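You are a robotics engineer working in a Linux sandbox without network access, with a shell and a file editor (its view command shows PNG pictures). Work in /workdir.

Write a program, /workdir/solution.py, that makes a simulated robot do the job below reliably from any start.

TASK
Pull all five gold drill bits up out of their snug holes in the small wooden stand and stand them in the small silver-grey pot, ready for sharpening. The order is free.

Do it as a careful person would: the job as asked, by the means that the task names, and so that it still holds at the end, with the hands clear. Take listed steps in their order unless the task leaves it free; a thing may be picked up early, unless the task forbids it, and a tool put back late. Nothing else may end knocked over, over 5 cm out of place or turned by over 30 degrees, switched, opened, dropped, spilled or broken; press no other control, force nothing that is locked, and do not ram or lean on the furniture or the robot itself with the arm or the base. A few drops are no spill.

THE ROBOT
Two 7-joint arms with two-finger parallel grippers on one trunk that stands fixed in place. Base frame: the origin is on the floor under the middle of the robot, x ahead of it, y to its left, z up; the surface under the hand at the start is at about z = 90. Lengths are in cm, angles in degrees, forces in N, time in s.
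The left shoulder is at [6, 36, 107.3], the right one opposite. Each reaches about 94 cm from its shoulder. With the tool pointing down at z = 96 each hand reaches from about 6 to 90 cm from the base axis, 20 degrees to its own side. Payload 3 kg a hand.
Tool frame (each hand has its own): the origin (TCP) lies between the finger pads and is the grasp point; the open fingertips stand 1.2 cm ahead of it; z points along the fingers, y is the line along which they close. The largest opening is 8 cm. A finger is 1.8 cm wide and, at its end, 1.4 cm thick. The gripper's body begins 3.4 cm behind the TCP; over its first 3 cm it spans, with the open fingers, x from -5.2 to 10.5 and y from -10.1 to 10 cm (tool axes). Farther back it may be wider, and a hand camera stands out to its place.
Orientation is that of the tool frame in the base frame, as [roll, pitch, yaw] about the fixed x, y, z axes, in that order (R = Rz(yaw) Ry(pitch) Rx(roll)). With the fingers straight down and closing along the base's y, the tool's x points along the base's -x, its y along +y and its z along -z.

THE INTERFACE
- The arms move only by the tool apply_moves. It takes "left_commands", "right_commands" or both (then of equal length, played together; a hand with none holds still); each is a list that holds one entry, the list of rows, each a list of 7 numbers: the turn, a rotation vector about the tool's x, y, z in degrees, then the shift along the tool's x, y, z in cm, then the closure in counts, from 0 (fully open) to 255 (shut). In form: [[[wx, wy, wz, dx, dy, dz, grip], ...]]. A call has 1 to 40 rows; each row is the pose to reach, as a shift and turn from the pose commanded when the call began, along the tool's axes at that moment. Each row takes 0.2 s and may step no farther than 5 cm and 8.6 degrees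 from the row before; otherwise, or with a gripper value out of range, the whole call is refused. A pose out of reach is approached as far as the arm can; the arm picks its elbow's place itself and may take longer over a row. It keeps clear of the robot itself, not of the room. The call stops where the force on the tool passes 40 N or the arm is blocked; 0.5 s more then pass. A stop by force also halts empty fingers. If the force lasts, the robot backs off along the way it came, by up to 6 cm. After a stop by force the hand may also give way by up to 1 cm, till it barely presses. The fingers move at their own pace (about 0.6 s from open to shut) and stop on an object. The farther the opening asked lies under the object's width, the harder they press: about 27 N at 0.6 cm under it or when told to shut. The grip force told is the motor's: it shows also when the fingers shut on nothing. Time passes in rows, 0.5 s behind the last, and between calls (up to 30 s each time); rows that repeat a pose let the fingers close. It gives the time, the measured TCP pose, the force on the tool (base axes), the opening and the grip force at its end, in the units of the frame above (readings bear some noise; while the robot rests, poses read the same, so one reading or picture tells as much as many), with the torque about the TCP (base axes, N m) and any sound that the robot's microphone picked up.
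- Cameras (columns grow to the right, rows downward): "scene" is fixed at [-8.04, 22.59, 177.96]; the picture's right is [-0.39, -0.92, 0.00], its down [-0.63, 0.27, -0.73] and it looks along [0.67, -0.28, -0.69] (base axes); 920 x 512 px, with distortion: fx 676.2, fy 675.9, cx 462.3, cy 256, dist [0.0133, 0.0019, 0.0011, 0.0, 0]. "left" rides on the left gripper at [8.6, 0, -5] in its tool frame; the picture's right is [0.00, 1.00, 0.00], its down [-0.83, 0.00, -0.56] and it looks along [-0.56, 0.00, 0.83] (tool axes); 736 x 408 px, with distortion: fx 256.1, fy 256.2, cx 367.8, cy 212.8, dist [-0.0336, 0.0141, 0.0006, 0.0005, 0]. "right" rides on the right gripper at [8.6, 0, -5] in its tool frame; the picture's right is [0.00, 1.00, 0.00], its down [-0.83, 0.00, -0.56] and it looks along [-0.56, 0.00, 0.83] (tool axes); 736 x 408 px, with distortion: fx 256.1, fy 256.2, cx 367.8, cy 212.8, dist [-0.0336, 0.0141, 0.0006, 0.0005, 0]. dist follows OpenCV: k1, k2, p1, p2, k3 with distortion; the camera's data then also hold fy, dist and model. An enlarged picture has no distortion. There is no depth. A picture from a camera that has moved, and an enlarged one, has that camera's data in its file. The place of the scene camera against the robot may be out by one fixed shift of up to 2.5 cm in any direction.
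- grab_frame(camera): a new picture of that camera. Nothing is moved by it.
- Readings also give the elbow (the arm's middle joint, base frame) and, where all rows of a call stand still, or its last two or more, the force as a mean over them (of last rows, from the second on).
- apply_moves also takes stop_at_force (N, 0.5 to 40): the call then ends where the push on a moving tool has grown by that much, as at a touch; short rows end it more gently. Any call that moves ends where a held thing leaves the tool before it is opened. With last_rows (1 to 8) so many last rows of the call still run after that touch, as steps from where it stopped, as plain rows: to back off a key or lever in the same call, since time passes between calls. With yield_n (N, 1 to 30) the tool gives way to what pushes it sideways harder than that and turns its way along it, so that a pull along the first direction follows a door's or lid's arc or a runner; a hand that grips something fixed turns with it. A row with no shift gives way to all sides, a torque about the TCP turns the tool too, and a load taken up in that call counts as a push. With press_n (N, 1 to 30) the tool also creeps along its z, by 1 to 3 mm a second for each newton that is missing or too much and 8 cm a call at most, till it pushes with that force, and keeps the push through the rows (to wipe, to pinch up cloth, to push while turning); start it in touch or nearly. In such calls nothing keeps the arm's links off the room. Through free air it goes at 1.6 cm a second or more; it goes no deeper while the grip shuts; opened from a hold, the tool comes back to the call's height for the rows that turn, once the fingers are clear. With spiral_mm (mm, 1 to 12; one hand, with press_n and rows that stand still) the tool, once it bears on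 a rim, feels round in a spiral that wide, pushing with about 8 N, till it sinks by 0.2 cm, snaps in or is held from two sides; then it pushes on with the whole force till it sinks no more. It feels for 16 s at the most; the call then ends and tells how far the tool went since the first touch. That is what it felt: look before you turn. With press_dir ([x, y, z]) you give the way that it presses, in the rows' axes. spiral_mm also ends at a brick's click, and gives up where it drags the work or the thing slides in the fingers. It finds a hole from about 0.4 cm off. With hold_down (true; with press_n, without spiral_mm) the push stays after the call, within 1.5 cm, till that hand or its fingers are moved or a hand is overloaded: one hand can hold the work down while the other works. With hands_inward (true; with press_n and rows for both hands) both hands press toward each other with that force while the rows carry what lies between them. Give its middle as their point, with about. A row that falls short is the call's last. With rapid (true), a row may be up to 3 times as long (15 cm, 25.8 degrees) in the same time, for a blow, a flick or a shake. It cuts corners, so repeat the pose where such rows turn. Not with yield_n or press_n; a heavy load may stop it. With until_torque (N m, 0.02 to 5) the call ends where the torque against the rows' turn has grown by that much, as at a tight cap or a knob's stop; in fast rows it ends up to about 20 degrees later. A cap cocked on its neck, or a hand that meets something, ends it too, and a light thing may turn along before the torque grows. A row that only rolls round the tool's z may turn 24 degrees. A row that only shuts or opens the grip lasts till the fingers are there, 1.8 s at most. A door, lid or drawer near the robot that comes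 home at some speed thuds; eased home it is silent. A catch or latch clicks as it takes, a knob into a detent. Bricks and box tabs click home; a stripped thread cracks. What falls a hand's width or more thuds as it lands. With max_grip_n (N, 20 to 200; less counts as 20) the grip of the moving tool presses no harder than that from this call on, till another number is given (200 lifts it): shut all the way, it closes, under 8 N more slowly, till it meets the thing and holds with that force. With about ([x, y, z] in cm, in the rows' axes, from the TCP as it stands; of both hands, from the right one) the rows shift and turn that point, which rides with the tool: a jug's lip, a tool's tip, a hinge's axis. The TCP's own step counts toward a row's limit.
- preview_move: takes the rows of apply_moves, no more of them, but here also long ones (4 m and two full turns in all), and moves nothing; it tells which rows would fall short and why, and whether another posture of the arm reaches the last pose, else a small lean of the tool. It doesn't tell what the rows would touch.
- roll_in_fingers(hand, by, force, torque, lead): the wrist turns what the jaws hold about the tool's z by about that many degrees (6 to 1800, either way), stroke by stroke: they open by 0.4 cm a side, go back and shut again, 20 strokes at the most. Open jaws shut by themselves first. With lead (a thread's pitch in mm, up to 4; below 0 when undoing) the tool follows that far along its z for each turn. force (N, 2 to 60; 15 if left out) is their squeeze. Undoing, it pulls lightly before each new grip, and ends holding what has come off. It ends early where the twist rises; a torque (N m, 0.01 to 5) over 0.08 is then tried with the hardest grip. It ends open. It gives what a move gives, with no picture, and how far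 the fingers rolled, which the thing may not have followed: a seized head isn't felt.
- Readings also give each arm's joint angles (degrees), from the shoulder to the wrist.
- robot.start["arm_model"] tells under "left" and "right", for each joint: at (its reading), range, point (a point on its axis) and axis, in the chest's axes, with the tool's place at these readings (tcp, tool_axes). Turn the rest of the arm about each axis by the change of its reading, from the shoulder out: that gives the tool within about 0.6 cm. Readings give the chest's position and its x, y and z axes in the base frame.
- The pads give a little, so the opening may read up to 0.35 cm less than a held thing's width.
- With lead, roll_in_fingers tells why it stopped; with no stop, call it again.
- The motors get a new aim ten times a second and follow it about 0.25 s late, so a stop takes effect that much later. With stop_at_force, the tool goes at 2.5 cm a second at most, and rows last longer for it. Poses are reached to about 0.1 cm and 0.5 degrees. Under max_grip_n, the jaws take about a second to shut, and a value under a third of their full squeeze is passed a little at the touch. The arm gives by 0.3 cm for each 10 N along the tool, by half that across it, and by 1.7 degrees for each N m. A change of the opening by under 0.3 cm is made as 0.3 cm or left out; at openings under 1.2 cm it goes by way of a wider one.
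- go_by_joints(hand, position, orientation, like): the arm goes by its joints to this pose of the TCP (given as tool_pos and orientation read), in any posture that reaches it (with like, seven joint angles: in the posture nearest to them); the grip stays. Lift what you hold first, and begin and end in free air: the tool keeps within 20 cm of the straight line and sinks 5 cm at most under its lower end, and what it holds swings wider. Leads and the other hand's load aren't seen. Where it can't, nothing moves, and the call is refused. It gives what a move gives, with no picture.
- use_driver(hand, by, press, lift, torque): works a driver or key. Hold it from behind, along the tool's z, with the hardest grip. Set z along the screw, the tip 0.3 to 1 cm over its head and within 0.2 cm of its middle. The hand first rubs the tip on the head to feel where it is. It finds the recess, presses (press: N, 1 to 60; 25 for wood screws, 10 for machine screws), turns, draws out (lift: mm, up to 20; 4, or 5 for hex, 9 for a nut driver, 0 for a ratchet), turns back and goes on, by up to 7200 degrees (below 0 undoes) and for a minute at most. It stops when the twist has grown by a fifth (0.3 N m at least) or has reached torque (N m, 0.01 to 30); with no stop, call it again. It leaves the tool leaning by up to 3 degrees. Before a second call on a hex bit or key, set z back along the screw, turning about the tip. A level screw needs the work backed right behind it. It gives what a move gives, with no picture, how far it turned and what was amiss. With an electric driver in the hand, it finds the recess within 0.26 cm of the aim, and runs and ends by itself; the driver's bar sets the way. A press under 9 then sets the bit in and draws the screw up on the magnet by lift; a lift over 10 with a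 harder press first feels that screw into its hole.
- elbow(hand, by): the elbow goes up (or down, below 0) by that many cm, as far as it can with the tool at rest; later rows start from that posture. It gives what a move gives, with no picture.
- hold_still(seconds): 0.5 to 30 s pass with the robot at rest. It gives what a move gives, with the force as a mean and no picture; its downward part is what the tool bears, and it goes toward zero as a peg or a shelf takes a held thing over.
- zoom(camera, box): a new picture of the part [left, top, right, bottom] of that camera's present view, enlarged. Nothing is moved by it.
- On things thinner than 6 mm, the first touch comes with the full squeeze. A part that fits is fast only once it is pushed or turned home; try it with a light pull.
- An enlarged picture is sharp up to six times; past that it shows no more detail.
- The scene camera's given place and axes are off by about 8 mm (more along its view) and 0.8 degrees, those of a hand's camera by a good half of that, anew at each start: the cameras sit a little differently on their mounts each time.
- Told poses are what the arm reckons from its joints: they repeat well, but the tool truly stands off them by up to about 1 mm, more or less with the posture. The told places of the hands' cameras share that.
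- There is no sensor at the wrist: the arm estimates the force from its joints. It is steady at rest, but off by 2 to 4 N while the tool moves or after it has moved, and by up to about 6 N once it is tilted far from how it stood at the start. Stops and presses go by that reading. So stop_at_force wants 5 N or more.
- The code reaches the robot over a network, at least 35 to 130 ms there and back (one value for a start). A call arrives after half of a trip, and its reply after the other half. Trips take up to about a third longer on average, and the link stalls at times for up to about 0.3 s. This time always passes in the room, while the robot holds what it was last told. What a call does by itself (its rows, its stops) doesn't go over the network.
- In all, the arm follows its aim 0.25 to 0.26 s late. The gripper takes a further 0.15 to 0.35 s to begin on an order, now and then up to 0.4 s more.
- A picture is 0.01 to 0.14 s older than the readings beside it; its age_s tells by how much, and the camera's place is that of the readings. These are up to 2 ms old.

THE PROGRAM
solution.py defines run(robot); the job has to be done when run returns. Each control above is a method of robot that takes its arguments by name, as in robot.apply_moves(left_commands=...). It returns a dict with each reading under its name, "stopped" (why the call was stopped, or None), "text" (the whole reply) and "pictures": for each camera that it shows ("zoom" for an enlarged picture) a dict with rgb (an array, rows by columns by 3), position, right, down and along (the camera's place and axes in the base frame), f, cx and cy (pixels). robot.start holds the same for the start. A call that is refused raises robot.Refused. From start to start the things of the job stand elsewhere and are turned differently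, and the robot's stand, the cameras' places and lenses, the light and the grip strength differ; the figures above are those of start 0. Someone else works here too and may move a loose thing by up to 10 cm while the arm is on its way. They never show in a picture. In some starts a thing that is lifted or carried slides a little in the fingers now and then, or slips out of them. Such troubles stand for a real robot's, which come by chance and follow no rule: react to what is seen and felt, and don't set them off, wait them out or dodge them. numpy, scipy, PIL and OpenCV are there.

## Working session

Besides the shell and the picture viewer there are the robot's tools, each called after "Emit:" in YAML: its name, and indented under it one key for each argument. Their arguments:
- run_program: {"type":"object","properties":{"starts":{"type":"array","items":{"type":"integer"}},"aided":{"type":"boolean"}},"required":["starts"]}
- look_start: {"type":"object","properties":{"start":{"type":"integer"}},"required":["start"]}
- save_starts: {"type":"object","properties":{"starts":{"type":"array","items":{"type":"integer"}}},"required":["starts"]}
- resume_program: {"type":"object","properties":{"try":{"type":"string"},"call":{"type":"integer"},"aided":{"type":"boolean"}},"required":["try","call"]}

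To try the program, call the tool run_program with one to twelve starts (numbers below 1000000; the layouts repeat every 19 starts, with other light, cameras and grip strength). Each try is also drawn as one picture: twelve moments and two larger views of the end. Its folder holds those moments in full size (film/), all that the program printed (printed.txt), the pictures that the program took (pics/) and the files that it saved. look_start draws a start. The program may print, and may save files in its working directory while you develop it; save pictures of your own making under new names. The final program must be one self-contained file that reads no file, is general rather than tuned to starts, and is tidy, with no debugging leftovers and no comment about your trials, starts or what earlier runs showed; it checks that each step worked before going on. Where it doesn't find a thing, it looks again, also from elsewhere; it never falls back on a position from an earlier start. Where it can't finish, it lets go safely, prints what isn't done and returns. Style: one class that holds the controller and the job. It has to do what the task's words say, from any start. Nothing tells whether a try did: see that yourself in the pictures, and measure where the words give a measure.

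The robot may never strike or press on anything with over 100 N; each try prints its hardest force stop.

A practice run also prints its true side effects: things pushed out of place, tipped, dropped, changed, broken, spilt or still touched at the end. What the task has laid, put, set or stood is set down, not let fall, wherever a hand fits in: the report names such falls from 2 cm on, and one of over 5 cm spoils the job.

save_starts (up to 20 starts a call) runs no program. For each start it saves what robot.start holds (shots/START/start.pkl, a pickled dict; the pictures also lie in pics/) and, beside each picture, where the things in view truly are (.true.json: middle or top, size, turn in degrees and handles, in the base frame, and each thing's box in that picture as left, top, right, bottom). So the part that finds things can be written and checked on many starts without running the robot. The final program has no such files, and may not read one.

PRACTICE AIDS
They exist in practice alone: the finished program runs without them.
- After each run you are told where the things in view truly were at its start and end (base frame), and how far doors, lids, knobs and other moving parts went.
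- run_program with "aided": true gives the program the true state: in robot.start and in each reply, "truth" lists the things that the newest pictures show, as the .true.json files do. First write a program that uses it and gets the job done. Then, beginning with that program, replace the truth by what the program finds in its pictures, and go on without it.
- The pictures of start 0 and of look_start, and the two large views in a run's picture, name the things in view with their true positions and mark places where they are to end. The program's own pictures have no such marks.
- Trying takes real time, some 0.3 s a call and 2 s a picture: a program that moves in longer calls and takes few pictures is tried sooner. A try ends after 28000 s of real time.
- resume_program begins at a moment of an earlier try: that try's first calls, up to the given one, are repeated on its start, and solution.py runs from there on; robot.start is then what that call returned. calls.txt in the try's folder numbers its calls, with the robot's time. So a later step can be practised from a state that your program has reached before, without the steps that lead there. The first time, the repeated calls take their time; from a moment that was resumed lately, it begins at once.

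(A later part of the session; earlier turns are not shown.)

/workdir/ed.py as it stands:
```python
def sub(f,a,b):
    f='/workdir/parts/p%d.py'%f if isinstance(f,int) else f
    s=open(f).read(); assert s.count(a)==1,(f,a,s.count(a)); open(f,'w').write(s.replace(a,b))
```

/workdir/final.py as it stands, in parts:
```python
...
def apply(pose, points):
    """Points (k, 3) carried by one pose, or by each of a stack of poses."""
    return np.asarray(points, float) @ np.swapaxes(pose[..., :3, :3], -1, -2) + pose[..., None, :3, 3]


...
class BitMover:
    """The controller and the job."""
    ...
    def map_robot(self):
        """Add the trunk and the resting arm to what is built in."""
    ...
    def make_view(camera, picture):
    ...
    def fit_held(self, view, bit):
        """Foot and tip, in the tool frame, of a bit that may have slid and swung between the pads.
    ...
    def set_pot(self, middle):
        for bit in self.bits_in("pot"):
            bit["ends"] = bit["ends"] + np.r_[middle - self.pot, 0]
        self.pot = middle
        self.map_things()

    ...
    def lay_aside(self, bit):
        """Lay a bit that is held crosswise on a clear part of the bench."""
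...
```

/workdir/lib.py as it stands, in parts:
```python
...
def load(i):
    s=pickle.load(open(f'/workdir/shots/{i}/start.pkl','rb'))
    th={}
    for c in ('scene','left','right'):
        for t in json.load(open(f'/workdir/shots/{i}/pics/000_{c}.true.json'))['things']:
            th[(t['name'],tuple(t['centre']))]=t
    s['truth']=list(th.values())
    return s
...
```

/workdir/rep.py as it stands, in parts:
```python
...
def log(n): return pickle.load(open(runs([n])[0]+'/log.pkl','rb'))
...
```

```bash
cd /workdir && awk '{printf "%s:%s:%s ", $1,$2,substr($4,1,5)}' runs/037_start310/calls.txt | cut -c1-1900; echo; ls runs/037_start310/pics | grep png | tr '\n' ' '; echo; awk '{printf "%s:%s:%s ", $1,$2,substr($4,1,5)}' runs/037_start301/calls.txt | cut -c900-3300; echo;  ls runs/037_start301/pics | grep png | tr '\n' ' '; cat runs/037_start310/pics/$(ls runs/037_start310/pics | grep json | tail -1); grep -n "def fit_held" -A32 parts/p3.py; grep -n -E "^(HOPELESS|REGRIP|CRAMPED|MOST_|LAST_)" parts/p0.py
```

```text
1:5.2:apply 2:7.0:apply 3:8.4:apply 4:9.7:apply 5:11.1:apply 6:12.5:go_by 7:13.9:go_by 8:13.9:grab_ 9:16.8:go_by 10:18.4:go_by 11:18.4:grab_ 12:20.6:go_by 13:20.7:grab_ 14:23.2:go_by 15:24.9:go_by 16:26.5:go_by 17:28.1:go_by 18:29.6:go_by 19:29.6:grab_ 20:33.7:go_by 21:34.3:grab_ 22:36.4:go_by 23:36.4:grab_ 24:38.4:go_by 25:40.0:go_by 26:40.0:grab_ 27:42.6:apply 28:43.5:go_by 29:44.8:go_by 30:48.3:apply 31:49.9:apply 32:52.6:apply 33:54.4:go_by 34:55.7:apply 35:57.2:go_by 36:57.3:grab_ 37:59.8:go_by 38:59.8:grab_ 39:62.1:go_by 40:62.1:grab_ 41:66.1:go_by 42:66.2:grab_ 43:69.0:go_by 44:69.1:grab_ 45:72.9:go_by 46:72.9:grab_ 47:75.2:go_by 48:75.3:grab_ 49:83.7:apply 50:85.2:go_by 51:86.5:go_by 52:90.0:apply 53:92.1:apply 54:93.7:apply 55:96.5:apply 56:98.0:apply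 57:99.1:go_by 58:100.5:go_by 59:100.5:grab_ 60:103.3:apply 61:106.0:apply 62:108.7:apply 63:111.2:apply 64:113.8:apply 65:116.4:apply 66:119.0:apply 67:121.6:apply 68:124.2:apply 69:126.8:apply 70:129.3:apply 71:142.1:apply 72:144.7:apply 73:146.2:go_by 74:147.6:go_by 75:151.2:apply 76:152.7:apply 77:155.4:apply 78:157.2:go_by 79:158.3:go_by 80:158.3:grab_ 81:159.1:go_by 82:159.8:apply 83:164.8:apply 84:164.8:grab_ 85:166.4:apply 86:169.8:apply 87:171.0:go_by 88:171.1:grab_ 89:173.0:go_by 90:174.5:go_by 91:174.5:grab_ 92:177.6:apply 93:179.1:go_by 94:180.7:go_by 95:182.2:go_by 96:185.8:apply 97:187.3:apply 98:189.9:apply 99:191.8:go_by 100:193.6:go_by 101:194.6:go_by 102:194.6:grab_ 103:195.5:go_by 104:196.3:go_by 105:197.1:apply 106:203.2:apply 107:203.3:grab_ 108:205.2:apply 109:209.1:apply 110:210.6:go_by 111:210.7:grab_ 112:212.5:go_by 113:213.9:go_by 114:213.9:grab_ 115:217.5:apply 116:219.3:go_by 117:222.8:apply 118:224.4:apply 119:226.9:apply 120:228.9:go_by 121:228.9:grab_ 122:229.7:go_by 123:230.5:apply 124:236.8:apply 125:236.9:grab_ 126:238.5:apply 127:242.8:apply 128:244.1:go_by 129:244.2:grab_ 130:2

000_left.png 000_right.png 000_scene.png 010_right.png 014_right.png 016_right.png 024_right.png 026_scene.png 028_right.png 032_right.png 044_right.png 047_right.png 049_right.png 052_right.png 054_right.png 057_right.png 059_right.png 073_right.png 100_right.png 105_right.png 110_right.png 113_right.png 126_right.png 132_right.png 136_right.png 139_right.png 148_right.png 152_right.png 157_right.png 159_right.png 170_right.png 175_right.png 179_right.png 182_right.png 184_right.png 187_right.png 189_right.png 
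y 66:111.7:go_by 67:112.9:go_by 68:113.0:grab_ 69:114.5:go_by 70:115.3:apply 71:121.0:apply 72:121.1:grab_ 73:122.7:apply 74:126.7:apply 75:128.2:go_by 76:128.3:grab_ 77:130.5:go_by 78:132.3:go_by 79:132.4:grab_ 80:135.4:apply 81:137.0:go_by 82:138.7:go_by 83:142.2:apply 84:143.8:apply 85:146.4:apply 86:147.8:go_by 87:149.8:go_by 88:149.8:grab_ 89:150.7:go_by 90:151.4:apply 91:157.6:apply 92:157.7:grab_ 93:159.1:apply 94:163.0:apply 95:164.2:go_by 96:164.3:grab_ 97:166.1:go_by 98:167.5:go_by 99:167.6:grab_ 100:171.8:apply 101:173.5:go_by 102:174.9:go_by 103:178.5:apply 104:180.1:apply 105:182.6:apply 106:184.6:go_by 107:186.2:go_by 108:187.6:apply 109:189.2:go_by 110:189.2:grab_ 111:192.2:go_by 112:194.0:go_by 113:194.1:grab_ 114:196.5:go_by 115:197.8:go_by 116:197.9:grab_ 117:200.1:go_by 118:200.2:grab_ 119:208.4:apply 120:209.9:go_by 121:211.4:go_by 122:214.9:apply 123:217.1:apply 124:218.7:apply 125:221.4:apply 126:222.8:apply 127:224.0:go_by 128:225.3:go_by 129:225.3:grab_ 130:228.0:apply 131:230.5:apply 132:233.2:apply 133:235.8:apply 134:238.2:apply 135:240.7:apply 136:243.2:apply 137:245.9:apply 138:248.5:apply 139:251.1:apply 140:254.2:apply 141:277.6:apply 142:279.0:apply 143:287.7:apply 144:290.2:apply 145:292.4:go_by 146:293.9:go_by 147:295.3:go_by 148:296.8:go_by 149:298.1:go_by 150:301.6:apply 151:303.4:apply 152:305.9:apply 153:307.7:go_by 154:309.4:go_by 155:310.7:go_by 156:310.8:grab_ 157:311.6:go_by 158:312.4:apply 159:315.6:apply 160:315.6:grab_ 161:317.9:apply 162:319.4:go_by 163:320.9:go_by 164:320.9:grab_ 165:322.7:go_by 166:324.1:go_by 167:324.1:grab_ 168:327.2:go_by 169:328.7:go_by 170:330.5:go_by 171:330.6:grab_ 172:331.4:go_by 173:332.1:apply 174:336.5:apply 175:336.6:grab_ 176:337.8:apply 177:337.8:grab_ 178:339.0:apply 179:339.1:grab_ 180:340.3:apply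 181:340.3:grab_ 182:341.7:apply 183:345.7:apply 184:346.9:go_by 185:346.9:grab_ 186:349.1:go_by 187:350.9:go_by 188:350.9:grab_ 189:354.3:go_by 190:356.1:go_by 191:357.8:go_by 192:359.5:go_by 193:359.5:grab_ 194:361.6:go_by 195:361.6:grab_ 196:364.1:go_by 197:364.1:grab_ 

000_left.png 000_right.png 000_scene.png 005_left.png 009_left.png 013_left.png 015_left.png 025_scene.png 028_left.png 032_left.png 045_left.png 047_left.png 059_left.png 064_left.png 069_left.png 072_left.png 086_left.png 091_left.png 096_left.png 099_left.png 110_left.png 115_left.png 120_left.png 123_left.png 136_left.png 140_left.png 143_left.png 145_left.png 158_left.png 190_left.png 194_left.png 198_left.png 201_left.png 206_left.png 210_left.png 212_left.png 214_left.png 216_left.png 221_left.png 224_left.png 229_left.png 231_left.png 234_left.png {"position": [50.06, -1.02, 128.37], "right": [0.7518, 0.6574, 0.0509], "down": [0.5222, -0.6407, 0.5628], "along": [0.4026, -0.3966, -0.825], "f": 256.1, "cx": 367.8, "cy": 212.8, "fy": 256.2, "dist": [-0.0336, 0.0141, 0.0006, 0.0005, 0], "model": "radial", "age_s": 0.118}69:HOPELESS = 25.0     # a plan that costs more is not carried out
70:CRAMPED = 10.0      # a lying bit that costs more to take is first pushed clear
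71:REGRIP = 15.0       # what it costs to set a bit down and take it anew
72:MOST_TRIES = 12     # for each bit
75:LAST_STRETCH = 1.0  # the part of the way down to a lying bit that is made by feel
76:MOST_SHORT = 4.4    # a bit is never let go with its foot higher over the pot's floor
```

```bash
cd /workdir && python - <<'E'
from PIL import Image
fs=['runs/037_start310/pics/059_right.png','runs/037_start310/pics/073_right.png','runs/037_start301/pics/145_left.png','runs/037_start301/pics/158_left.png']
o=Image.new('RGB',(1472,816))
for i,f in enumerate(fs): o.paste(Image.open(f),(i%2*736,i//2*408))
o.save('pics/last.png')
E
grep -n "def fit_held" -A34 parts/p?.py | cut -d- -f3- ; grep -n "def hand_balls" -A28 parts/p?.py | cut -d- -f3-;  grep -n "def tool_balls" -A14 parts/p?.py | cut -d- -f3-
```

```text
parts/p2.py:357:    def fit_held(self, view, bit):
        """Foot and tip, in the tool frame, of a bit that may have slid and swung between the pads.

        A bit that runs under the camera hardly shows its swing, so there the last estimate counts for more.
        """
        foot, tip = bit["in_hand"]
        swing, depth, x = np.mgrid[-1.6:1.61:0.05, -0.2:7:0.25, -0.9:1:0.45].reshape(3, -1)
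        slant = np.arctan2(*(foot - tip)[::2]) + swing
        axes, pinches = np.c_[np.sin(slant), 0 * x, np.cos(slant)], np.c_[x, 0 * x, np.full(len(x), 0.8)]
        options = pinches[:, None] + np.c_[bit["length"] - depth, -depth][..., None] * axes[:, None]
        options = options[options[..., 2].min(1) > -3.4]
        ends = apply(self.tool(), options.reshape(-1, 3)).reshape(-1, 2, 3)
        worth = -(18 if foot[0] > 4 else 6) * np.linalg.norm(options - bit["in_hand"], axis=2).mean(1)
        for layer, first, last, scale in (("warmth", SHANK, 1, 0.3), ("light", 0, SHANK, -0.35)):
            stretch = ends[:, :1] + [[first], [last]] * (ends[:, 1:] - ends[:, :1])
            rows = self.project(view, stretch)[..., 1].clip(0, view["size"][1])
            worth += (self.part_shown(view, layer, bit, ends, first, last, scale) - 0.4) * np.ptp(rows, axis=1)
        return options[worth.argmax()]

    def discs(self, view, balls):
        """A mask of balls (x, y, z, radius)."""
        pose = self.camera_pose(view)
        depth = (balls[:, :3] - pose[:3, 3]) @ pose[:3, 2]
        balls, depth = balls[depth > 2], depth[depth > 2]
        mask = np.zeros(view["size"][::-1], np.uint8)
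        for (x, y), size in zip(self.project(view, balls[:, :3]), 1.1 * view["focus"][0] * balls[:, 3] / depth):
            cv2.circle(mask, (int(x), int(y)), int(size) + 1, 1, -1)
        return mask > 0

    def gold_evidence(self, view):
        """Above zero where gold shows that nothing known accounts for, below zero where there is none."""
        evidence = np.clip((view["warmth"] - 0.15) / 0.2, 0, 1) - 0.45
        skin = np.argwhere(abs(self.fixed_map[45:127, 60:170, 21:46] + 0.3) < 0.55) + MAP_ORIGIN + [45, 60, 21]
        known = [skin] + [np.linspace(*bit["ends"], 20) for bit in self.bits if bit["where"] == "stand"]
        known = np.vstack(known + [[[x, y, 90.4] for x in np.arange(-2, 2.1) for y in np.arange(-7.5, 14)]])
parts/p1.py:32:    def hand_balls(self, opening, hand=None):
        """Balls (x, y, z, radius) in the tool frame that cover the gripper; the first twelve are the fingers."""
        balls = []
        for side in (-1, 1):
            balls += [(x, side * (opening / 2 + 0.72), z, 0.75) for x in (-0.35, 0.35) for z in (0.55, -0.1)]
            balls += [(0, side * (opening / 2 + 1.5), -1.5, 1.05), (0, side * (opening / 2 + 1.7), -2.8, 1.15)]
        balls += [(x, y, -4.3, 0.85) for x in (-1, 1) for y in np.linspace(-9.4, 9.4, 13)]
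        balls += [(0, y, z, r) for z, r in ((-6, 2.2), (-8.7, 2.7)) for y in np.linspace(r - 10.5, 10.5 - r, 7)]
        balls += [(x, y, z, 1.2) for x in (-1.1, 1.1) for y in (-9.2, 9.2) for z in (-6, -8, -10)]
        balls += [(-4.25, y, z, 1.45) for y in (-0.7, 0.7) for z in (-5.7, -7.5)]
        balls += [(x, 0, 0.4 * x - 10.7, 0.85) for x in (3.5, 5, 6.5)] + [(9.4, 0, -6.8, 2.1)]
        balls += [(x, y, -13.6, 2.5) for x in (-1.3, 1.3) for y in (4.5, 7)] + [(0, 0, -13.8, 4.9), (0, -8, -11.8, 2.6)]
        return np.array(balls) * [1, -self.arms[hand or self.hand]["side"], 1, 1]

    def tool_balls(self):
        """The gripper as it is now, with the bit that it holds."""
        balls = self.hand_balls(self.opening())
        if self.held:
            line = np.linspace(*self.held["in_hand"], 14)
            balls = np.vstack([balls, np.c_[line, np.full(len(line), 0.6)]])
        return balls

    def other_hand(self):
        return HANDS[self.hand == "left"]

    def shoulder(self, hand):
        return apply(self.to_bench, self.arms[hand]["point"])[0]

    def joints(self, hand=None):
parts/p1.py:46:    def tool_balls(self):
        """The gripper as it is now, with the bit that it holds."""
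        balls = self.hand_balls(self.opening())
        if self.held:
            line = np.linspace(*self.held["in_hand"], 14)
            balls = np.vstack([balls, np.c_[line, np.full(len(line), 0.6)]])
        return balls

    def other_hand(self):
        return HANDS[self.hand == "left"]

    def shoulder(self, hand):
        return apply(self.to_bench, self.arms[hand]["point"])[0]

    def joints(self, hand=None):
```

View /workdir/pics/last.png

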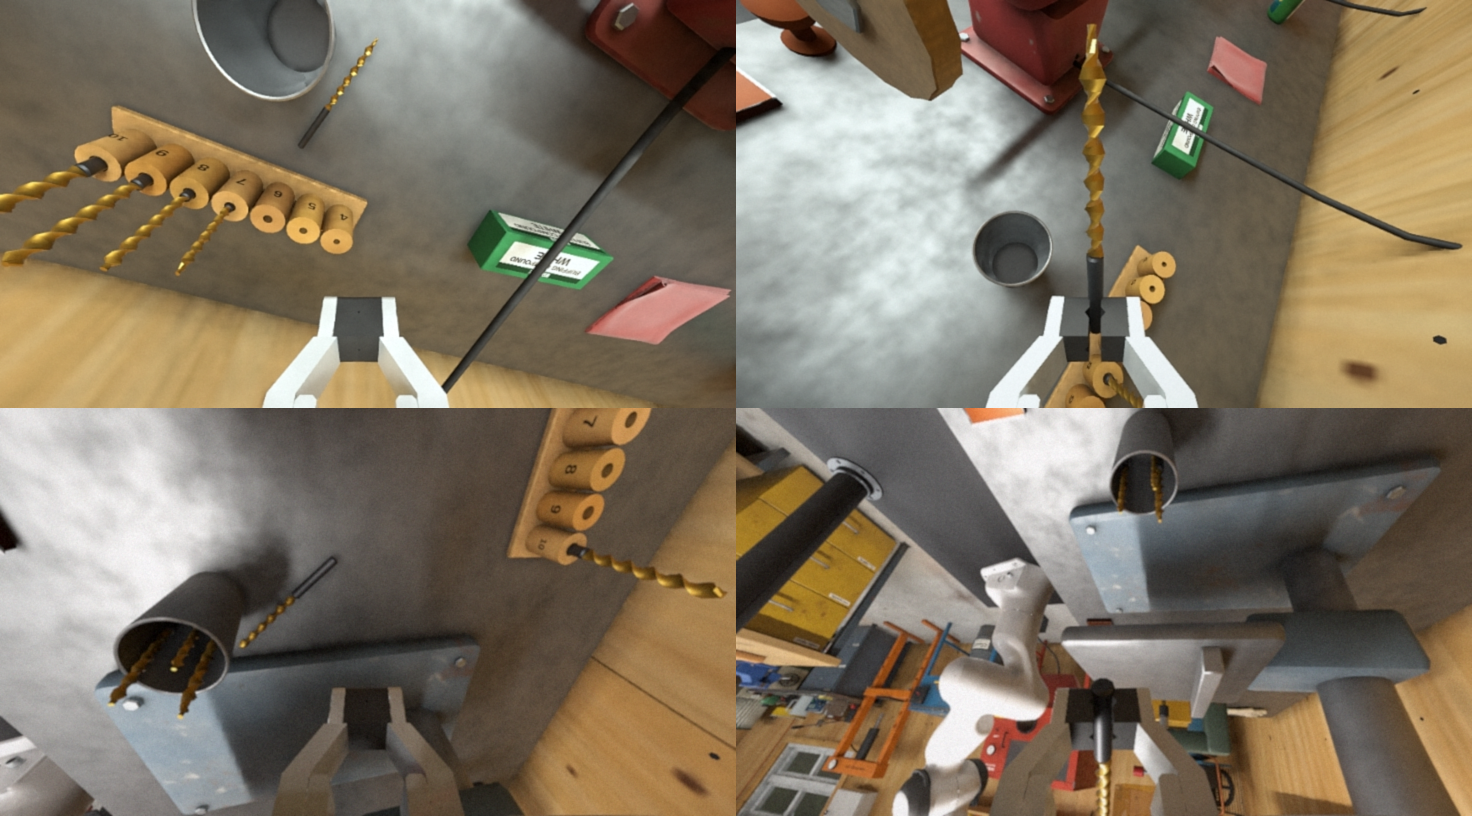

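```bash
cd /workdir && cat parts/p3.py | sed -n 1,241p | grep -v '^$' | awk 'NR>=1' | sed -n 95,230p
```

```text
            stopped = self.call(
                "go_by_joints", hand=self.hand, position=pose[:3, 3].tolist(), like=np.degrees(end).tolist(),
                orientation=Rotation.from_matrix(pose[:3, :3]).as_euler("xyz", degrees=True).tolist())
        except Refusal:
            self.trace("refused", splits)
            if splits:
                self.swing(start, (start + end) / 2, splits - 1)
                return self.swing((start + end) / 2, end, splits - 1)
            stopped = self.glide(goal, stop_at_force=12)
        if stopped:
            raise Trouble(f"the arm was stopped on its way: {stopped}")
    def travel(self, goal, margin=3.0):
        """Take the arm to a posture in short swings, round whatever is in the way, and by feel where room is tight."""
        route = self.find_route(goal, margin) or self.find_route(goal, margin / 2)
        if not route:
            raise Trouble("there is no free way for the arm")
        for start, end in zip([self.joints()] + route, route):
            postures = np.linspace(start, end, int(abs((end - start) * LEVERS.clip(45)).max()) + 2)
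            tools = self.chain(postures)[1]
            tight = self.ball_room(tools, self.tool_balls()) < TIGHT
            for slow, run in groupby(range(len(postures) - 1), lambda k: tight[k:k + 2].any()):
                steps = list(run)
                for piece in np.array_split(steps, len(steps) // (6 if slow else 41) + 1):
                    if not slow:
                        self.swing(postures[piece[0]], postures[piece[-1] + 1])
                    elif self.glide(tools[piece[-1] + 1], stop_at_force=12):
                        raise Trouble("the hand touched something on its way")
                    self.trail.append(postures[piece[-1] + 1])
    # ---------------------------------------------------------------- choosing poses
    @staticmethod
    def crowding(room, margin):
        return 3 * np.maximum(1 - room / margin, 0) ** 2 + 25 * np.maximum(margin / 5 - room, 0)
    def hand_cost(self, tops, ends, balls, margin):
        """How close the hand comes to the room and to loose things on the straight way from top to end."""
        tools = np.stack([ends + share * (tops - ends) for share in (0, 0.1, 0.25, 0.5, 0.75, 1)], 1)
        room = self.ball_room(tools, balls, self.room_map).min(1)
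        gap = self.ball_room(tools[:, :3], balls).min(1)
        return self.crowding(room, margin) + 3 * np.clip(0.3 - gap, 0, 2) + 0.4 * np.clip(1.2 - gap, 0, 1)
    def arm_cost(self, seeds, tops, ends, near, margin, rounds):
        """Postures for the tops, and how awkward the arm is on the way from there to the ends."""
        postures, arrived = self.solve(seeds, tops, rounds)
        low, high = self.arms[self.hand]["limits"].T
        moving, room, play = postures, FAR, np.pi
        for share in (0, 1 / 3, 2 / 3, 1):
            if share:
                moving, followed = self.solve(moving, tops + share * (ends - tops), 4)
                arrived &= followed
            room = np.minimum(room, self.arm_room(*self.chain(moving)))
            play = np.minimum(play, np.minimum(moving - low, high - moving).min(1))
        cost = self.crowding(room, margin) + 5 * np.maximum(0.42 - play, 0) + 1000 * ~arrived
        cost += 2 * np.maximum(abs(moving - postures).max(1) - 0.6, 0)
        return postures, cost + 0.012 * np.linalg.norm((postures - near) * LEVERS, axis=1)
    def choose(self, strokes, choices, jitter, balls, near=None, margin=3.0):
        """The best straight stroke of the tool, with a posture for its top.
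        strokes turns rows of free parameters into top poses, end poses and costs of its own;
        the given choices of those are sifted and the best of them are improved by random jitter.
        """
        near = self.joints() if near is None else near
        tops, ends, cost = strokes(choices)
        choices = choices[np.argsort(cost + self.hand_cost(tops, ends, balls, margin))[:max(200, len(choices) // 8)]]
        choices = np.repeat(choices, 2, 0)
        seeds = near + self.random.normal(0, 0.7, (len(choices), 7)) * (np.arange(len(choices)) % 2)[:, None]
        for step in range(9):
            tops, ends, cost = strokes(choices)
            postures, arm = self.arm_cost(seeds, tops, ends, near, margin, 8 if step else 25)
            cost = cost + arm + self.hand_cost(tops, ends, balls, margin)
            best = np.argsort(cost)[:25]
            plan = dict(top=tops[best[0]], end=ends[best[0]], posture=postures[best[0]], cost=cost[best[0]],
                        choice=choices[best[0]])
            if step >= 2 and not 2.5 < plan["cost"] < 40:
                break
            noise = np.tile(np.r_[0, 0.2, 0.3, 0.5, 0.5, 0.7, 1, 1], len(best))[:, None]
            choices = np.repeat(choices[best], 8, 0) + noise * jitter * self.random.normal(size=(len(noise), len(jitter)))
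            seeds = np.repeat(postures[best], 8, 0) + noise * self.random.normal(0, 0.2, (len(noise), 7))
        return plan
    def in_sight(self, tools, points, balls):
        """Which of the points the hand's camera sees from each of the tool poses."""
        view = self.first_views[self.hand]
        cameras = tools @ self.arms[self.hand]["camera"]
        pixels = self.project(view, points, cameras)
        seen = ((pixels > 12) & (pixels < view["size"] - 12)).all(-1)
        eye = self.arms[self.hand]["camera"][:3, 3]
        rays = unit(apply(np.linalg.inv(tools), points) - eye)
        for ball in balls[balls[:, 2] > -3]:
            away = np.linalg.norm(ball[:3] - eye)
            seen &= rays @ (ball[:3] - eye) < np.sqrt(away ** 2 - ball[3] ** 2)
        lines = np.linspace(points + 0 * cameras[:, None, :3, 3], cameras[:, None, :3, 3] + 0 * points, 18)[1:-2]
        return seen & (self.distance(lines, self.room_map).min(0) > 0.2)
    def look_at(self, points, span, unlike=(), side=None, margin=3.0):
        """Bring the hand's camera to where it sees most of the points, from within a span of distances.
        It looks from above, or from the given side, and otherwise than in the given views.
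        """
        camera, balls = self.arms[self.hand]["camera"], self.tool_balls()
        earlier = np.array([self.camera_pose(view) for view in unlike]).reshape(-1, 4, 4)
        def strokes(choices):
            heading, lean, aim, away = choices[:, :1], choices[:, 1:3], choices[:, 3:5], np.clip(choices[:, 5:], *span)
            axes = turn(np.c_[lean, 0 * heading]) @ turn(heading * UP) @ np.diag([-1, 1, -1])
            sight = unit(np.c_[aim, np.ones(len(aim))]) * away @ camera[:3, :3].T + camera[:3, 3]
            tools = pose_of(axes, points.mean(0) - np.einsum("nij,nj->ni", axes, sight))
            cost = 6 * (1 - self.in_sight(tools, points, balls).mean(1)) + 0.5 * np.linalg.norm(lean, axis=1)
            cameras = tools @ camera
            bearing = unit(cameras[:, :3, 3] - points.mean(0))
            cost += 4 * (np.maximum(0.85 - bearing[:, 2], 0) if side is None else np.linalg.norm(bearing - side, axis=1))
            cost += 2.0 * (self.ball_room(tools, balls) < margin)
            if self.held:
                foot, tip = self.held["in_hand"]
                cost += 1.5 * np.arccos(np.clip(axes[:, 2] @ unit(tip - foot), -1, 1))
            for pose in earlier:
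                turned = Rotation.from_matrix(cameras[:, :3, :3] @ pose[:3, :3].T).magnitude()
                parallax = np.linalg.norm(bearing - unit(pose[:3, 3] - points.mean(0)), axis=1)
                cost += 1.5 * np.maximum(1 - turned / 0.9, 0) + 2.5 * np.maximum(1 - parallax / 0.45, 0)
            return tools, tools, cost
        choices = self.random.uniform([-np.pi, -0.8, -0.8, -0.5, -0.45, span[0]],
                                      [np.pi, 0.8, 0.8, 0.5, 0.25, span[1]], (1500, 6))
        plan = self.choose(strokes, choices, np.array([0.2, 0.1, 0.1, 0.08, 0.08, 2]), balls, margin=margin)
        self.trace("look", plan["cost"], plan["top"][:3, 3])
        if plan["cost"] > 25:
            raise Trouble("the camera can't be brought to a view of the place")
        self.travel(plan["posture"], margin)
        return self.snap()
```

```bash
cd /workdir && sed -n 1,31p parts/p1.py; grep -n "def " parts/p1.py parts/p2.py parts/p3.py | cut -d: -f2- | tr -s ' ' | tr '\n' ';' | cut -c1-3500; echo; sed -n '/def snap/,/def project/p' parts/p2.py; sed -n '/def part_shown/,/def fit_held/p' parts/p2.py; cat t_heldset3.py | head -40
```

```text
    # ---------------------------------------------------------------- the arms' geometry

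    def make_arm(self, hand):
        """Joint axes, limits and a covering of balls, at the arm's start posture in the base frame."""
        start = self.robot.start
        model = start["arm_model"][hand]
        chest = pose_of(np.transpose(start["chest axes"]), start["chest position"])
        axis = unit(np.array(model["axis"]) @ chest[:3, :3].T)
        point = apply(chest, model["point"])
        tool = chest @ pose_of(Rotation.from_matrix(np.transpose(model["tool_axes"])).as_matrix(), model["tcp"])
        side = np.sign(axis[0, 2])
        shoulder, elbow, wrist, flange = point[[0, 3, 4, 6]]
        upper = unit(point[2] - shoulder)
        fore = axis[4] * np.sign(axis[4] @ (wrist - elbow))
        back = -tool[:3, 2]
        balls = [(0, shoulder - k * UP, 7.0) for k in (10, 18, 26)]
        balls += [(1, shoulder + k * axis[1], 6.2) for k in (-7, 0, 7)]
        balls += [(1, shoulder + k * upper, 6.3) for k in (9, 16, 23)]
        balls += [(2, (shoulder + 25 * upper + elbow) / 2 + k * axis[3], 5.5) for k in (-3, 3)]
        balls += [(3, elbow + k * axis[3], r) for k, r in ((-6, 6.4), (0, 5.8), (6, 6.4))]
        balls += [(3, (wrist - 31.4 * fore + elbow) / 2 + k * axis[3], 5.5) for k in (-3, 3)]
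        balls += [(3, wrist - k * fore, 6.0) for k in (29.4, 25.4)]
        balls += [(4, wrist - a * fore + side * b * axis[5], r) for a, b, r in (
            (22, 0, 6), (18, 3, 5.5), (14, 6.5, 4.3), (10.5, 8, 4), (7, 8.5, 4.3), (3.5, 8, 5), (0, 7.5, 5.7), (0, 4, 5.7))]
        balls += [(5, wrist, 5.4), (5, (wrist + flange + 10.7 * back) / 2, 5.2)]
        balls += [(5, flange + k * back, 5.0) for k in (9.7, 14.2)]
        link, centre, radius = map(np.array, zip(*balls))
        return dict(axis=axis, point=point, zero=np.radians(model["at"]), limits=np.radians(model["range"]),
                    camera=np.linalg.inv(self.tool(hand)) @ self.first_views[hand]["pose"],
                    tool=tool, side=side, link=link, centre=np.c_[centre, np.ones(len(link))], radius=radius)

3: def make_arm(self, hand):;32: def hand_balls(self, opening, hand=None):;46: def tool_balls(self):;54: def other_hand(self):;57: def shoulder(self, hand):;60: def joints(self, hand=None):;63: def tool(self, hand=None):;68: def chain(self, postures, hand=None):;78: def solve(self, postures, goals, rounds=30):;94: def link_balls(self, links, hand=None):;101: def stamp(grid, low, high, distance):;111: def overshoot(excess):;114: def stamp_box(self, grid, box):;118: def stamp_cylinder(self, grid, axis, middle, radius, half):;121: def distance(points):;127: def stamp_rod(self, grid, start, end, radius):;132: def make_fixed_map(self):;142: def map_robot(self):;154: def map_contact(self):;164: def map_things(self, without=()):;175: def pot_top(self):;178: def map_pot_anywhere(self):;182: def distance(self, points, grid=None):;186: def ball_room(self, tools, balls, grid=None):;189: def arm_room(self, links, tools):;199: def room_and_height(self, postures, balls):;205: def lowest(tools, balls):;4: def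 make_view(camera, picture):;16: def snap(self, camera=None):;24: def camera_pose(self, view):;28: def project(self, view, points, pose=None):;41: def level_grid(xs, ys, height):;44: def plan_view(self, view, layer, xs, ys, height, outside):;51: def stand_edges(eye):;72: def outline(self, view, solids, scale=1):;81: def drum(middle, radius, heights):;84: def find_stand_edges(self, view, reach):;95: def inside(offset):;107: def set_bench(self, place, along_row=0):;112: def fit_stand(self, views, reaches, with_mount=True):;120: def misses(values):;134: def refit_stand(self, views):;147: def stand_guesses(self, view):;171: def contrast_along(self, view, layer, starts, ends, diameter):;179: def post_scores(self, view):;185: def stand_contrast(self, view):;195: def spot_stand(self, views, within=np.inf):;215: def rim(middle, count=12):;219: def rim_score(inner, rim, outer):;224: def pot_guesses(self, view, low=(-56, -36), high=(19, 44)):;231: def at(plan, offset):;240: def fit_pot(self, views, guess):;259: def shows_rim(self, view, middle):;264: def rim_match(self, view, guess):;277: def pot_in(self, view, near):;286: def stray_warmth(self, view, xs, ys):;297: def streak_guesses(self, view, bit):;306: def contrast(way):;318: def part_shown(self, view, layer, bit, ends, first, last, scale):;323: def fit_loose(self, views, bit, streak):;329: def ends_of(flutes):;333: def worth(ends):;357: def fit_held(self, view, bit):;376: def discs(self, view, balls):;386: def gold_evidence(self, view):;396: def shown_in_pot(self, view, points):;402: def flute_samples(self, view, bit, feet, axes):;412: def gold_shares(self, view, layer, bits):;423: def fit_potted(self, views, apart):;439: def ends_of(k, choice):;442: def scores(k, chosen):;472: def trace(self, *a):;3: def call(self, control,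 **arguments):;16: def holds(self, bit):;19: def check_hold(self, bit):;31: def play(self, rows, **options):;35: def glide(self, goal, pace=1.5, **options):;42: def set_opening(self, opening):;47: def opening(self):;50: def find_route(self, goal, margin):;60: def spare(postures):;65: def free(a, b):;97: def shorten(path, free):;104: def swing(self, start, end, splits=3):;121: def travel(self, goal, margin=3.0):;142: def crowding(room, margin):;145: def hand_cost(self, tops, ends, balls, margin):;152: def arm_cost(self, seeds, tops, ends, near, margin, rounds):;167: def choose(self, strokes, choices, jitter, balls, near=None, margin=3.0):;192: def in_sight(self, tools, points, balls)

    def snap(self, camera=None):
        camera = camera or self.hand
        view = self.make_view(camera, self.robot.grab_frame(camera=camera)["pictures"][camera])
        balls = self.tool_balls()
        view["own"] = np.c_[apply(self.tool(), balls[:, :3]), balls[:, 3]][balls[:, 2] > -3]
        view["sees"] = lambda points, tool=self.tool(): self.in_sight(tool[None], points, balls)[0]
        return view

    def camera_pose(self, view):
        mount = self.mounts[view["camera"]]
        return self.to_bench @ view["pose"] @ pose_of(turn(mount[3:]), mount[:3])

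    def project(self, view, points, pose=None):
    def part_shown(self, view, layer, bit, ends, first, last, scale):
        """For each pair of foot and tip, how plainly a stretch of the bit stands out in a layer of the picture."""
        starts, stops = (ends[:, 0] + share * (ends[:, 1] - ends[:, 0]) for share in (first, last))
        return np.tanh(self.contrast_along(view, layer, starts, stops, bit["diameter"]) / scale).min(0).clip(-0.2, 1).mean(-1)

    def fit_loose(self, views, bit, streak):
        """Foot and tip of a loose bit that the first view shows as that streak, and how well the views agree."""
        length, diameter = bit["length"], bit["diameter"]
        parts = ((1, "warmth", SHANK, 1, 0.35), (0.4, "light", 0, SHANK, -0.5),
                 (-0.1, "warmth", 1, 1.1, 0.35), (-0.1, "warmth", SHANK - 0.1, SHANK, 0.35))

        def ends_of(flutes):
            axes = unit(flutes[:, 1] - flutes[:, 0])
            return flutes.mean(1)[:, None] + np.array([[-1 - SHANK], [1 - SHANK]]) / 2 * length * axes[:, None]

        def worth(ends):
            total = sum(weight * self.part_shown(view, layer, bit, ends, *stretch)
                        for view in views for weight, layer, *stretch in parts)
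            gaps = self.distance(np.linspace(ends[:, 0], ends[:, 1], 12, axis=1)) - diameter / 2
            floating = np.sort(abs(gaps).reshape(-1, 2, 6).min(2), 1)
            upright = np.linalg.norm((ends[:, 1] - ends[:, 0])[:, :2], axis=1) < 1.5
            unrest = 0.2 * floating[:, 0] + 0.3 * np.minimum(floating[:, 1], 0.6) * ~upright
            return total / len(views) - unrest - 0.3 * np.maximum(-gaps - 0.1, 0).max(1)

        rays = self.camera_pose(views[0])[:3, 3] - streak
        heights = np.mgrid[0:11:0.4, 0:11:0.4].reshape(2, -1, 1).swapaxes(0, 1)
        flutes = streak + heights * rays / rays[:, 2:]
        flutes = np.vstack([flutes, flutes[:, ::-1]])
        for spread in np.geomspace(0.7, 0.05, 10):
            best = np.repeat(flutes[np.argsort(-worth(ends_of(flutes)))[:40]], 20, 0)
            noise = 0.6 * self.random.normal(size=best.shape)
            noise += 2 * self.random.normal(size=(len(best), 1, 1)) * unit(best[:, 1:] - best[:, :1])
            flutes = best + spread * noise * (np.arange(len(best)) % 20 > 0)[:, None, None]
            flutes[1::20] = flutes[1::20, ::-1].copy()
        ends = ends_of(flutes)[[worth(ends_of(flutes)).argmax()]]
        gold = np.sort([self.part_shown(view, "warmth", bit, ends, SHANK, 1, 0.2)[0] for view in views])
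        self.trace("loose", ends.ravel(), gold, worth(ends))
        return ends[0], min(gold[-2], worth(ends)[0])

    def fit_held(self, view, bit):
from t_heldset import *
import inspect,textwrap
t=open('parts/p2.py').read(); src=textwrap.dedent(t[t.index('    def fit_held'):t.index('    def discs')])
for w in (2,4,6,9):
  ns=dict(vars(core)); exec(src.replace('worth = -2 *','worth = -%f *'%w),ns); R=[]; rng=np.random.default_rng(0)
  for i,c in enumerate(D):
    B.to_bench,B.mounts=c['to_bench'],c['mounts']; B.tool=lambda hand=None:c['tool']; e=true_ends(c)
    if core.apply(c['tool'],e)[0,2]<99: continue
    sl=np.degrees(np.arctan2(*(e[0]-e[1])[::2]))
    if abs(sl)<55: continue
    bit=dict(diameter=c['r'][2],length=5.5+8*c['r'][2])
    for a in (-.4,-.25,.25,.4):
      Rm=core.turn(np.array([0,a,0])); bit['in_hand']=(e-[0,0,.8])@Rm.T+[0,0,.8]
      f=ns['fit_held'](B,c["v"],bit); ax=core.unit(e[0]-e[1]); d=f[0]-e[0]
      R.append((sl,a,np.linalg.norm(d-(d@ax)*ax),abs(d@ax)))
  R=np.array(R)
  print(w,[(s,a,np.percentile(R[(np.sign(R[:,0])==s)&(abs(R[:,1])==a),2],[50,75,90,100]).round(1).tolist()) for s in(-1,1) for a in (.25,.4)],np.percentile(R[:,3],[50,90]).round(1))
```

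```bash
cd /workdir && sed -n 1,48p parts/p3.py; sed -n 1,15p parts/p2.py; sed -n '/def contrast_along/,/def post_scores/p' parts/p2.py; sed -n '/^class BitMover/,$p' parts/p0.py; cat t_heldset.py | head -30; cat mk_heldset.py
```

```text
    # ---------------------------------------------------------------- moving

    def call(self, control, **arguments):
        """Use one of the robot's controls. Returns why it was stopped, if it was."""
        try:
            reply = getattr(self.robot, control)(**arguments)
        except self.robot.Refused as refusal:
            raise Refusal(f"{control} was refused: {refusal}")
        self.reading.update(reply)
        if "blocked" in (reply["stopped"] or ""):
            self.map_contact()
        if self.held:
            self.check_hold(self.held)
        return reply["stopped"]

    def holds(self, bit):
        return -0.38 < self.opening() - bit["diameter"] < 0.25

    def check_hold(self, bit):
        """Notice a bit that has left the fingers, or has slid toward their ends, where the pads sink in deeper."""
        foot, tip = bit["in_hand"]
        if not self.holds(bit):
            self.held = None
            bit.update(where="lost", last_seen=apply(self.tool(), bit["in_hand"]).mean(0))
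            raise Slip("a bit slipped out of the fingers")
        if self.opening() < bit["gripped_at"] - 0.06:
            axis = unit(foot - tip) * (bit["taken_from"] == "stand")
            bit.update(in_hand=bit["in_hand"] + max(0.6 - tip @ axis, 0) * axis, gripped_at=self.opening(), slid=True)
            self.trace("slid", self.opening())

    def play(self, rows, **options):
        rows = [[*map(float, row), self.grip[self.hand]] for row in rows]
        return self.call("apply_moves", **{self.hand + "_commands": [rows]}, **options)

    def glide(self, goal, pace=1.5, **options):
        """Move the tool along a straight line, by about pace cm a row."""
        step = np.linalg.inv(self.tool()) @ goal
        row = np.r_[Rotation.from_matrix(step[:3, :3]).as_rotvec(degrees=True), step[:3, 3]]
        count = int(np.clip(max(np.linalg.norm(row[:3]) / 4, np.linalg.norm(row[3:]) / pace) + 1, 1, 40))
        return self.play(np.linspace(0 * row, row, count + 1)[1:], **options)

    def set_opening(self, opening):
        self.held = None
        self.grip[self.hand] = int(round(255 * (1 - opening / 8)))
        self.play(np.zeros((3, 6)))

    def opening(self):
        return self.reading[self.hand + "_width"]
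    # ---------------------------------------------------------------- pictures

    @staticmethod
    def make_view(camera, picture):
        rgb = cv2.GaussianBlur(np.asarray(picture["rgb"], np.float32)[..., :3], (0, 0), 0.8)
        red, green, blue = np.moveaxis(rgb, -1, 0)
        warmth = np.minimum((red - blue) / (red + blue + 12), 1.8 * (green - blue) / (green + blue + 12))
        axes = np.transpose([picture["right"], picture["down"], picture["along"]])
        lens = picture.get("dist")
        return dict(camera=camera, pose=pose_of(Rotation.from_matrix(axes).as_matrix(), picture["position"]),
                    focus=np.array([picture["f"], picture.get("fy", picture["f"])]),
                    centre=np.array([picture["cx"], picture["cy"]]), lens=np.zeros(5) if lens is None else lens,
                    size=np.array(red.shape[::-1]), warmth=warmth, wood=(red - 0.7 * blue) / 400,
                    light=np.log(rgb.mean(-1) + 10))

    def contrast_along(self, view, layer, starts, ends, diameter):
        """By how much a rod along each line stands out from its left and its right in a layer of the picture."""
        points = np.linspace(starts, ends, 16, axis=-2)
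        aside = unit(np.cross(points - self.camera_pose(view)[:3, 3], (ends - starts)[..., None, :]))
        within, beside = (np.array([sample(view[layer], self.project(view, points + k * aside)) for k in (-offset, offset)])
                          for offset in (0.2 * diameter, diameter / 2 + 0.45))
        return within.mean(0) - beside

    def post_scores(self, view):
class BitMover:
    """The controller and the job."""

    def __init__(self, robot):
        self.robot = robot
        self.reading = dict(robot.start)
        self.random = np.random.default_rng(1)
        self.bench_place, self.to_bench = np.zeros(4), np.eye(4)
        self.mounts = {name: np.zeros(6) for name in HANDS + ("scene",)}
        self.first_views = {name: self.make_view(name, picture) for name, picture in robot.start["pictures"].items()}
        self.arms = {hand: self.make_arm(hand) for hand in HANDS}
        self.hand = HANDS[0]
        self.grip = {hand: 0 for hand in HANDS}
        self.trail = []
        self.bits = []
        self.held = None
        self.pot = None
        self.fixed_map = self.room_map = self.map = self.make_fixed_map()

from t_stand import *
import pickle
D=pickle.load(open('/tmp/heldset.pkl','rb')); B,_=mk(0)
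def true_ends(c):
    p=np.array(c['r'][6]); L=5.5+8*c['r'][2]; zf,zt=c['t']['foot_top_z']
    best=None
    for a in np.radians(np.arange(-130,130.1,1)):
        ax=np.array([np.sin(a),0,np.cos(a)]); w=c['tool'][:3,:3]@ax; tl=np.degrees(np.arccos(np.clip(-w[2],-1,1)))
        e=p+np.outer([L/2,-L/2],ax); d=core.rod_distance(np.array([0,0,.5]),*e)
        sc=abs(tl-c['t']['tilt'])+20*max(d-1,0)+5*d
        if best is None or sc<best[0]: best=(sc,e)
    return best[1]
if __name__=='__main__':
  core.PRIOR=float(sys.argv[1]); R=[]; rng=np.random.default_rng(0)
  for i,c in enumerate(D):
    B.to_bench,B.mounts=c['to_bench'],c['mounts']; B.tool=lambda hand=None:c['tool']; e=true_ends(c)
    if core.apply(c['tool'],e)[0,2]<99: continue
    bit=dict(diameter=c['r'][2],length=5.5+8*c['r'][2]); 
    a=rng.uniform(-.6,.6); Rm=core.turn(np.array([0,a,0])); s=e-rng.uniform(0,2)*core.unit(e[0]-e[1]); bit['in_hand']=(s-[0,0,.8])@Rm.T+[0,0,.8]
    t=time.time(); f,m=B.fit_held(c["v"],bit),0; sl=np.degrees(np.arctan2(*(e[0]-e[1])[::2]))
    R.append((i,sl,np.linalg.norm(f[0]-e[0]),np.linalg.norm(bit['in_hand'][0]-e[0]),m,time.time()-t))
  R=np.array(R)
  for lo,hi in((-140,-60),(-60,-15),(-15,15),(15,60),(60,140)):
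    a=R[(R[:,1]>=lo)&(R[:,1]<hi)]
    if len(a): print(lo,hi,len(a),'foot err',np.percentile(a[:,2],[25,50,75,90,100]).round(1),'prior',np.median(a[:,3]).round(1),'match',np.percentile(a[:,4],[10,50]).round(2),a[:,5].mean().round(2))
  print([(int(r[0]),*r[1:5].round(1).tolist()) for r in R if D[int(r[0])]['r'][0]=='31:49'])
from t_rod import *
import pickle,itertools
R_=pickle.load(open('/tmp/held.pkl','rb')); out=[]; rng=np.random.default_rng(0)
odd=lambda r:r[5]<99 or abs(r[3]-r[4])>.05
S=[r for r in R_ if (odd(r) and (r[0]!='21:19' or r[1]<240)) or rng.random()<.12]
for n,G in itertools.groupby(S,lambda r:r[0]):
    b=replay(n)
    for r in G:
        v=view(b,r[1]); v.pop('sees'); v.pop('wood'); t=[t for t in b.L[r[1]][2]['truth'] if t['name']=='drill bit' and min(t['size'])==r[2]][0]
        out.append(dict(r=r,v=v,tool=b.tool(),to_bench=b.to_bench,mounts=b.mounts,t=t))
pickle.dump(out,open('/tmp/heldset.pkl','wb')); print(len(out),out[0]['t'])
```

```bash
cd /workdir && cat > t_foot.py <<'E'
import json,numpy as np,importlib,types,sys
from PIL import Image
src=''.join(open('parts/p%d.py'%i).read() for i in range(5)); core=types.ModuleType('core'); exec(src,core.__dict__)
import pickle
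class R: start=pickle.load(open('runs/038_start310/log.pkl','rb'))['log'][0][2]
B=core.BitMover(R)
for f,hand,d,sign in (('runs/037_start310/pics/073_right','right',.6,-1),('runs/037_start301/pics/158_left','left',.9,1)):
    p=json.load(open(f+'.json')); p['rgb']=np.array(Image.open(f+'.png').convert('RGB')); v=B.make_view(hand,p); B.hand=hand
    tool=v['pose']@np.linalg.inv(B.arms[hand]['camera']); B.tool=lambda hand=None:tool; L=5.5+8*d
    bit=dict(diameter=d,length=L,in_hand=np.array([[sign*1.2,0,1.2-d/2],[-sign*(L-1.2),0,1.2-d/2]]))
    print(bit['in_hand'].round(1).tolist(),'->',B.fit_held(v,bit).round(1).tolist(), 'tool z',tool[:3,2].round(2),'x',tool[:3,0].round(2))
E
python t_foot.py
cat > /tmp/e.py <<'E'
from ed import sub
sub(2,'''np.mgrid[-1.6:1.61:0.05, -0.2:7:0.25, -0.9:1:0.45]''','''np.mgrid[-1.6:1.61:0.05, -0.2:bit["length"] + 0.2:0.25, -0.9:1:0.45]''')
sub(2,'''(18 if foot[0] > 4 else 6)''','''(18 if max(foot[0], tip[0]) > 4 else 6)''')
E
PYTHONPATH=. python /tmp/e.py; python t_foot.py
```

```text
[[-1.2, 0.0, 0.9], [9.1, 0.0, 0.9]] -> [[-2.6, 0.0, 0.6], [7.7, 0.0, 1.1]] tool z [-0.29  0.79 -0.54] x [-0.5   0.36  0.79]
[[1.2, 0.0, 0.8], [-11.5, 0.0, 0.8]] -> [[4.1, -0.0, -2.3], [-6.7, 0.0, 4.4]] tool z [-0.21 -0.4  -0.89] x [ 0.17  0.88 -0.43]
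[[-1.2, 0.0, 0.9], [9.1, 0.0, 0.9]] -> [[-1.2, -0.0, 0.8], [9.1, 0.0, 0.8]] tool z [-0.29  0.79 -0.54] x [-0.5   0.36  0.79]
[[1.2, 0.0, 0.8], [-11.5, 0.0, 0.8]] -> [[0.9, -0.0, -0.3], [-9.9, 0.0, 6.3]] tool z [-0.21 -0.4  -0.89] x [ 0.17  0.88 -0.43]
```

```bash
cd /workdir && cat rep.py | head -40; cat > t_foot2.py <<'E'
import json,numpy as np,types,sys,pickle
from PIL import Image
P=sys.argv[1]
src=''.join(open(P+'/p%d.py'%i).read() for i in range(5)); core=types.ModuleType('core'); exec(src,core.__dict__)
for n,f,hand,d,sign,pot in ((310,'runs/037_start310/pics/073_right','right',.6,-1,[62.1,-12,0]),(301,'runs/037_start301/pics/158_left','left',.9,1,[43.9,3.1,0])):
    G=pickle.load(open('runs/038_start%d/log.pkl'%n,'rb'))
    class R: start=G['log'][0][2]
    B=core.BitMover(R); B.to_bench,B.mounts,B.hand=G['to_bench'],G['mounts'],hand; B.trace=lambda *a:print('   ',*[np.round(x,2) if not isinstance(x,str) else x for x in a])
    for _,_,o in G['log'][-3:]: B.reading.update(o)
    B.map_robot(); B.set_pot(core.apply(B.to_bench,np.array([pot],float))[0,:2])
    p=json.load(open(f+'.json')); p['rgb']=np.array(Image.open(f+'.png').convert('RGB')); v=B.make_view(hand,p)
    tool=B.to_bench@v['pose']@np.linalg.inv(B.arms[hand]['camera']); L=5.5+8*d; T=B.tool
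    for rest in (0.6,1.2,1.8):
        B.tool=lambda hand=None:tool
        bit=dict(diameter=d,length=L,in_hand=np.array([[sign*rest,0,1.2-d/2],[-sign*(L-rest),0,1.2-d/2]]))
        fit=B.fit_held(v,bit); print(n,bit['in_hand'].round(1).tolist(),'->',fit.round(1).tolist()); B.tool=T
        bit['in_hand']=fit; B.held=bit; B.descend=lambda *a:None; B.let_go=lambda *a:None; B.glide=lambda *a,**k:None
        try: B.lay_aside(bit)
        except core.Trouble as t: print('   ',t)
E
python t_foot2.py parts_old6
```

```text
import sys,glob,pickle
from lib import *
def runs(a): return [d for x in a for d in sorted(glob.glob('/workdir/runs/%03d_start%s'%(int(str(x).split(':')[0]),(str(x)+':*').split(':')[1])))]
def log(n): return pickle.load(open(runs([n])[0]+'/log.pkl','rb'))
if __name__=='__main__':
    for d in runs(sys.argv[1:]): print(d); print(open(d+'/trace.txt').read())
310 [[-0.6, 0.0, 0.9], [9.7, 0.0, 0.9]] -> [[-2.6, 0.0, 0.3], [7.6, 0.0, 1.8]]
    aside 4.06 [-29.27  -3.89  -0.96  -2.53]
310 [[-1.2, 0.0, 0.9], [9.1, 0.0, 0.9]] -> [[-2.6, 0.0, 0.3], [7.6, 0.0, 1.8]]
    aside 4.04 [-29.31  -3.92  -0.9   -0.69]
310 [[-1.8, 0.0, 0.9], [8.5, 0.0, 0.9]] -> [[-2.6, 0.0, 0.3], [7.6, 0.0, 1.8]]
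    aside 4.09 [-29.72  -3.91  -0.93  -0.23]
301 [[0.6, 0.0, 0.8], [-12.1, 0.0, 0.8]] -> [[4.5, -0.0, -2.1], [-6.6, 0.0, 3.9]]
    aside 66.07 [-18.67   3.46   3.12   1.92]
    the hand finds no room to lay a bit down
301 [[1.2, 0.0, 0.8], [-11.5, 0.0, 0.8]] -> [[4.5, -0.0, -2.1], [-6.6, 0.0, 3.9]]
    aside 66.08 [-17.     1.24   3.28   1.66]
    the hand finds no room to lay a bit down
301 [[1.8, 0.0, 0.8], [-10.9, 0.0, 0.8]] -> [[4.5, -0.0, -2.1], [-6.6, 0.0, 3.9]]
    aside 66.1 [-16.78  -0.46   3.1    0.11]
    the hand finds no room to lay a bit down
```

```bash
cd /workdir && cat > t_foot3.py <<'E'
import json,numpy as np,types,sys,pickle
from PIL import Image
P=sys.argv[1]
src=''.join(open(P+'/p%d.py'%i).read() for i in range(5)); core=types.ModuleType('core'); exec(src,core.__dict__)
n,f,hand,d,sign,pot=310,'runs/037_start310/pics/073_right','right',.6,-1,[62.1,-12,0]
G=pickle.load(open('runs/038_start%d/log.pkl'%n,'rb'))
class R: start=G['log'][0][2]
B=core.BitMover(R); B.to_bench,B.mounts,B.hand=G['to_bench'],G['mounts'],hand; m0=B.mounts[hand].copy()
p=json.load(open(f+'.json')); p['rgb']=np.array(Image.open(f+'.png').convert('RGB')); v=B.make_view(hand,p)
tool=B.to_bench@v['pose']@np.linalg.inv(B.arms[hand]['camera']); L=5.5+8*d; B.tool=lambda hand=None:tool; rng=np.random.default_rng(0); out=[]
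for k in range(30):
    B.mounts[hand]=m0+rng.normal(size=6)*[.05,.05,.1,.002,.002,.002]; rest=rng.normal(1.2,.2); z=rng.uniform(.4,1.2)
    bit=dict(diameter=d,length=L,in_hand=np.array([[sign*rest,0,z],[-sign*(L-rest),0,z]]))
    e=B.fit_held(v,bit); out.append(round(np.degrees(np.arctan2(*(e[1]-e[0])[::-2]))))
print(out)
E
python t_foot3.py parts_old6; python t_foot3.py parts
```

```text
[9, 0, 0, 11, -3, 3, 20, -3, 11, 17, 0, -3, 0, 0, 14, 11, 0, 23, 0, -3, 23, 29, -3, -3, 23, 0, -3, 0, 9, 9]
[3, 0, 0, -3, 3, 9, 0, 9, 0, 0, -3, 6, 3, -3, 0, 0, 6, -3, -3, 0, 3, 3, 6, 3, 0, -3, 3, 9, -6, -3]
```

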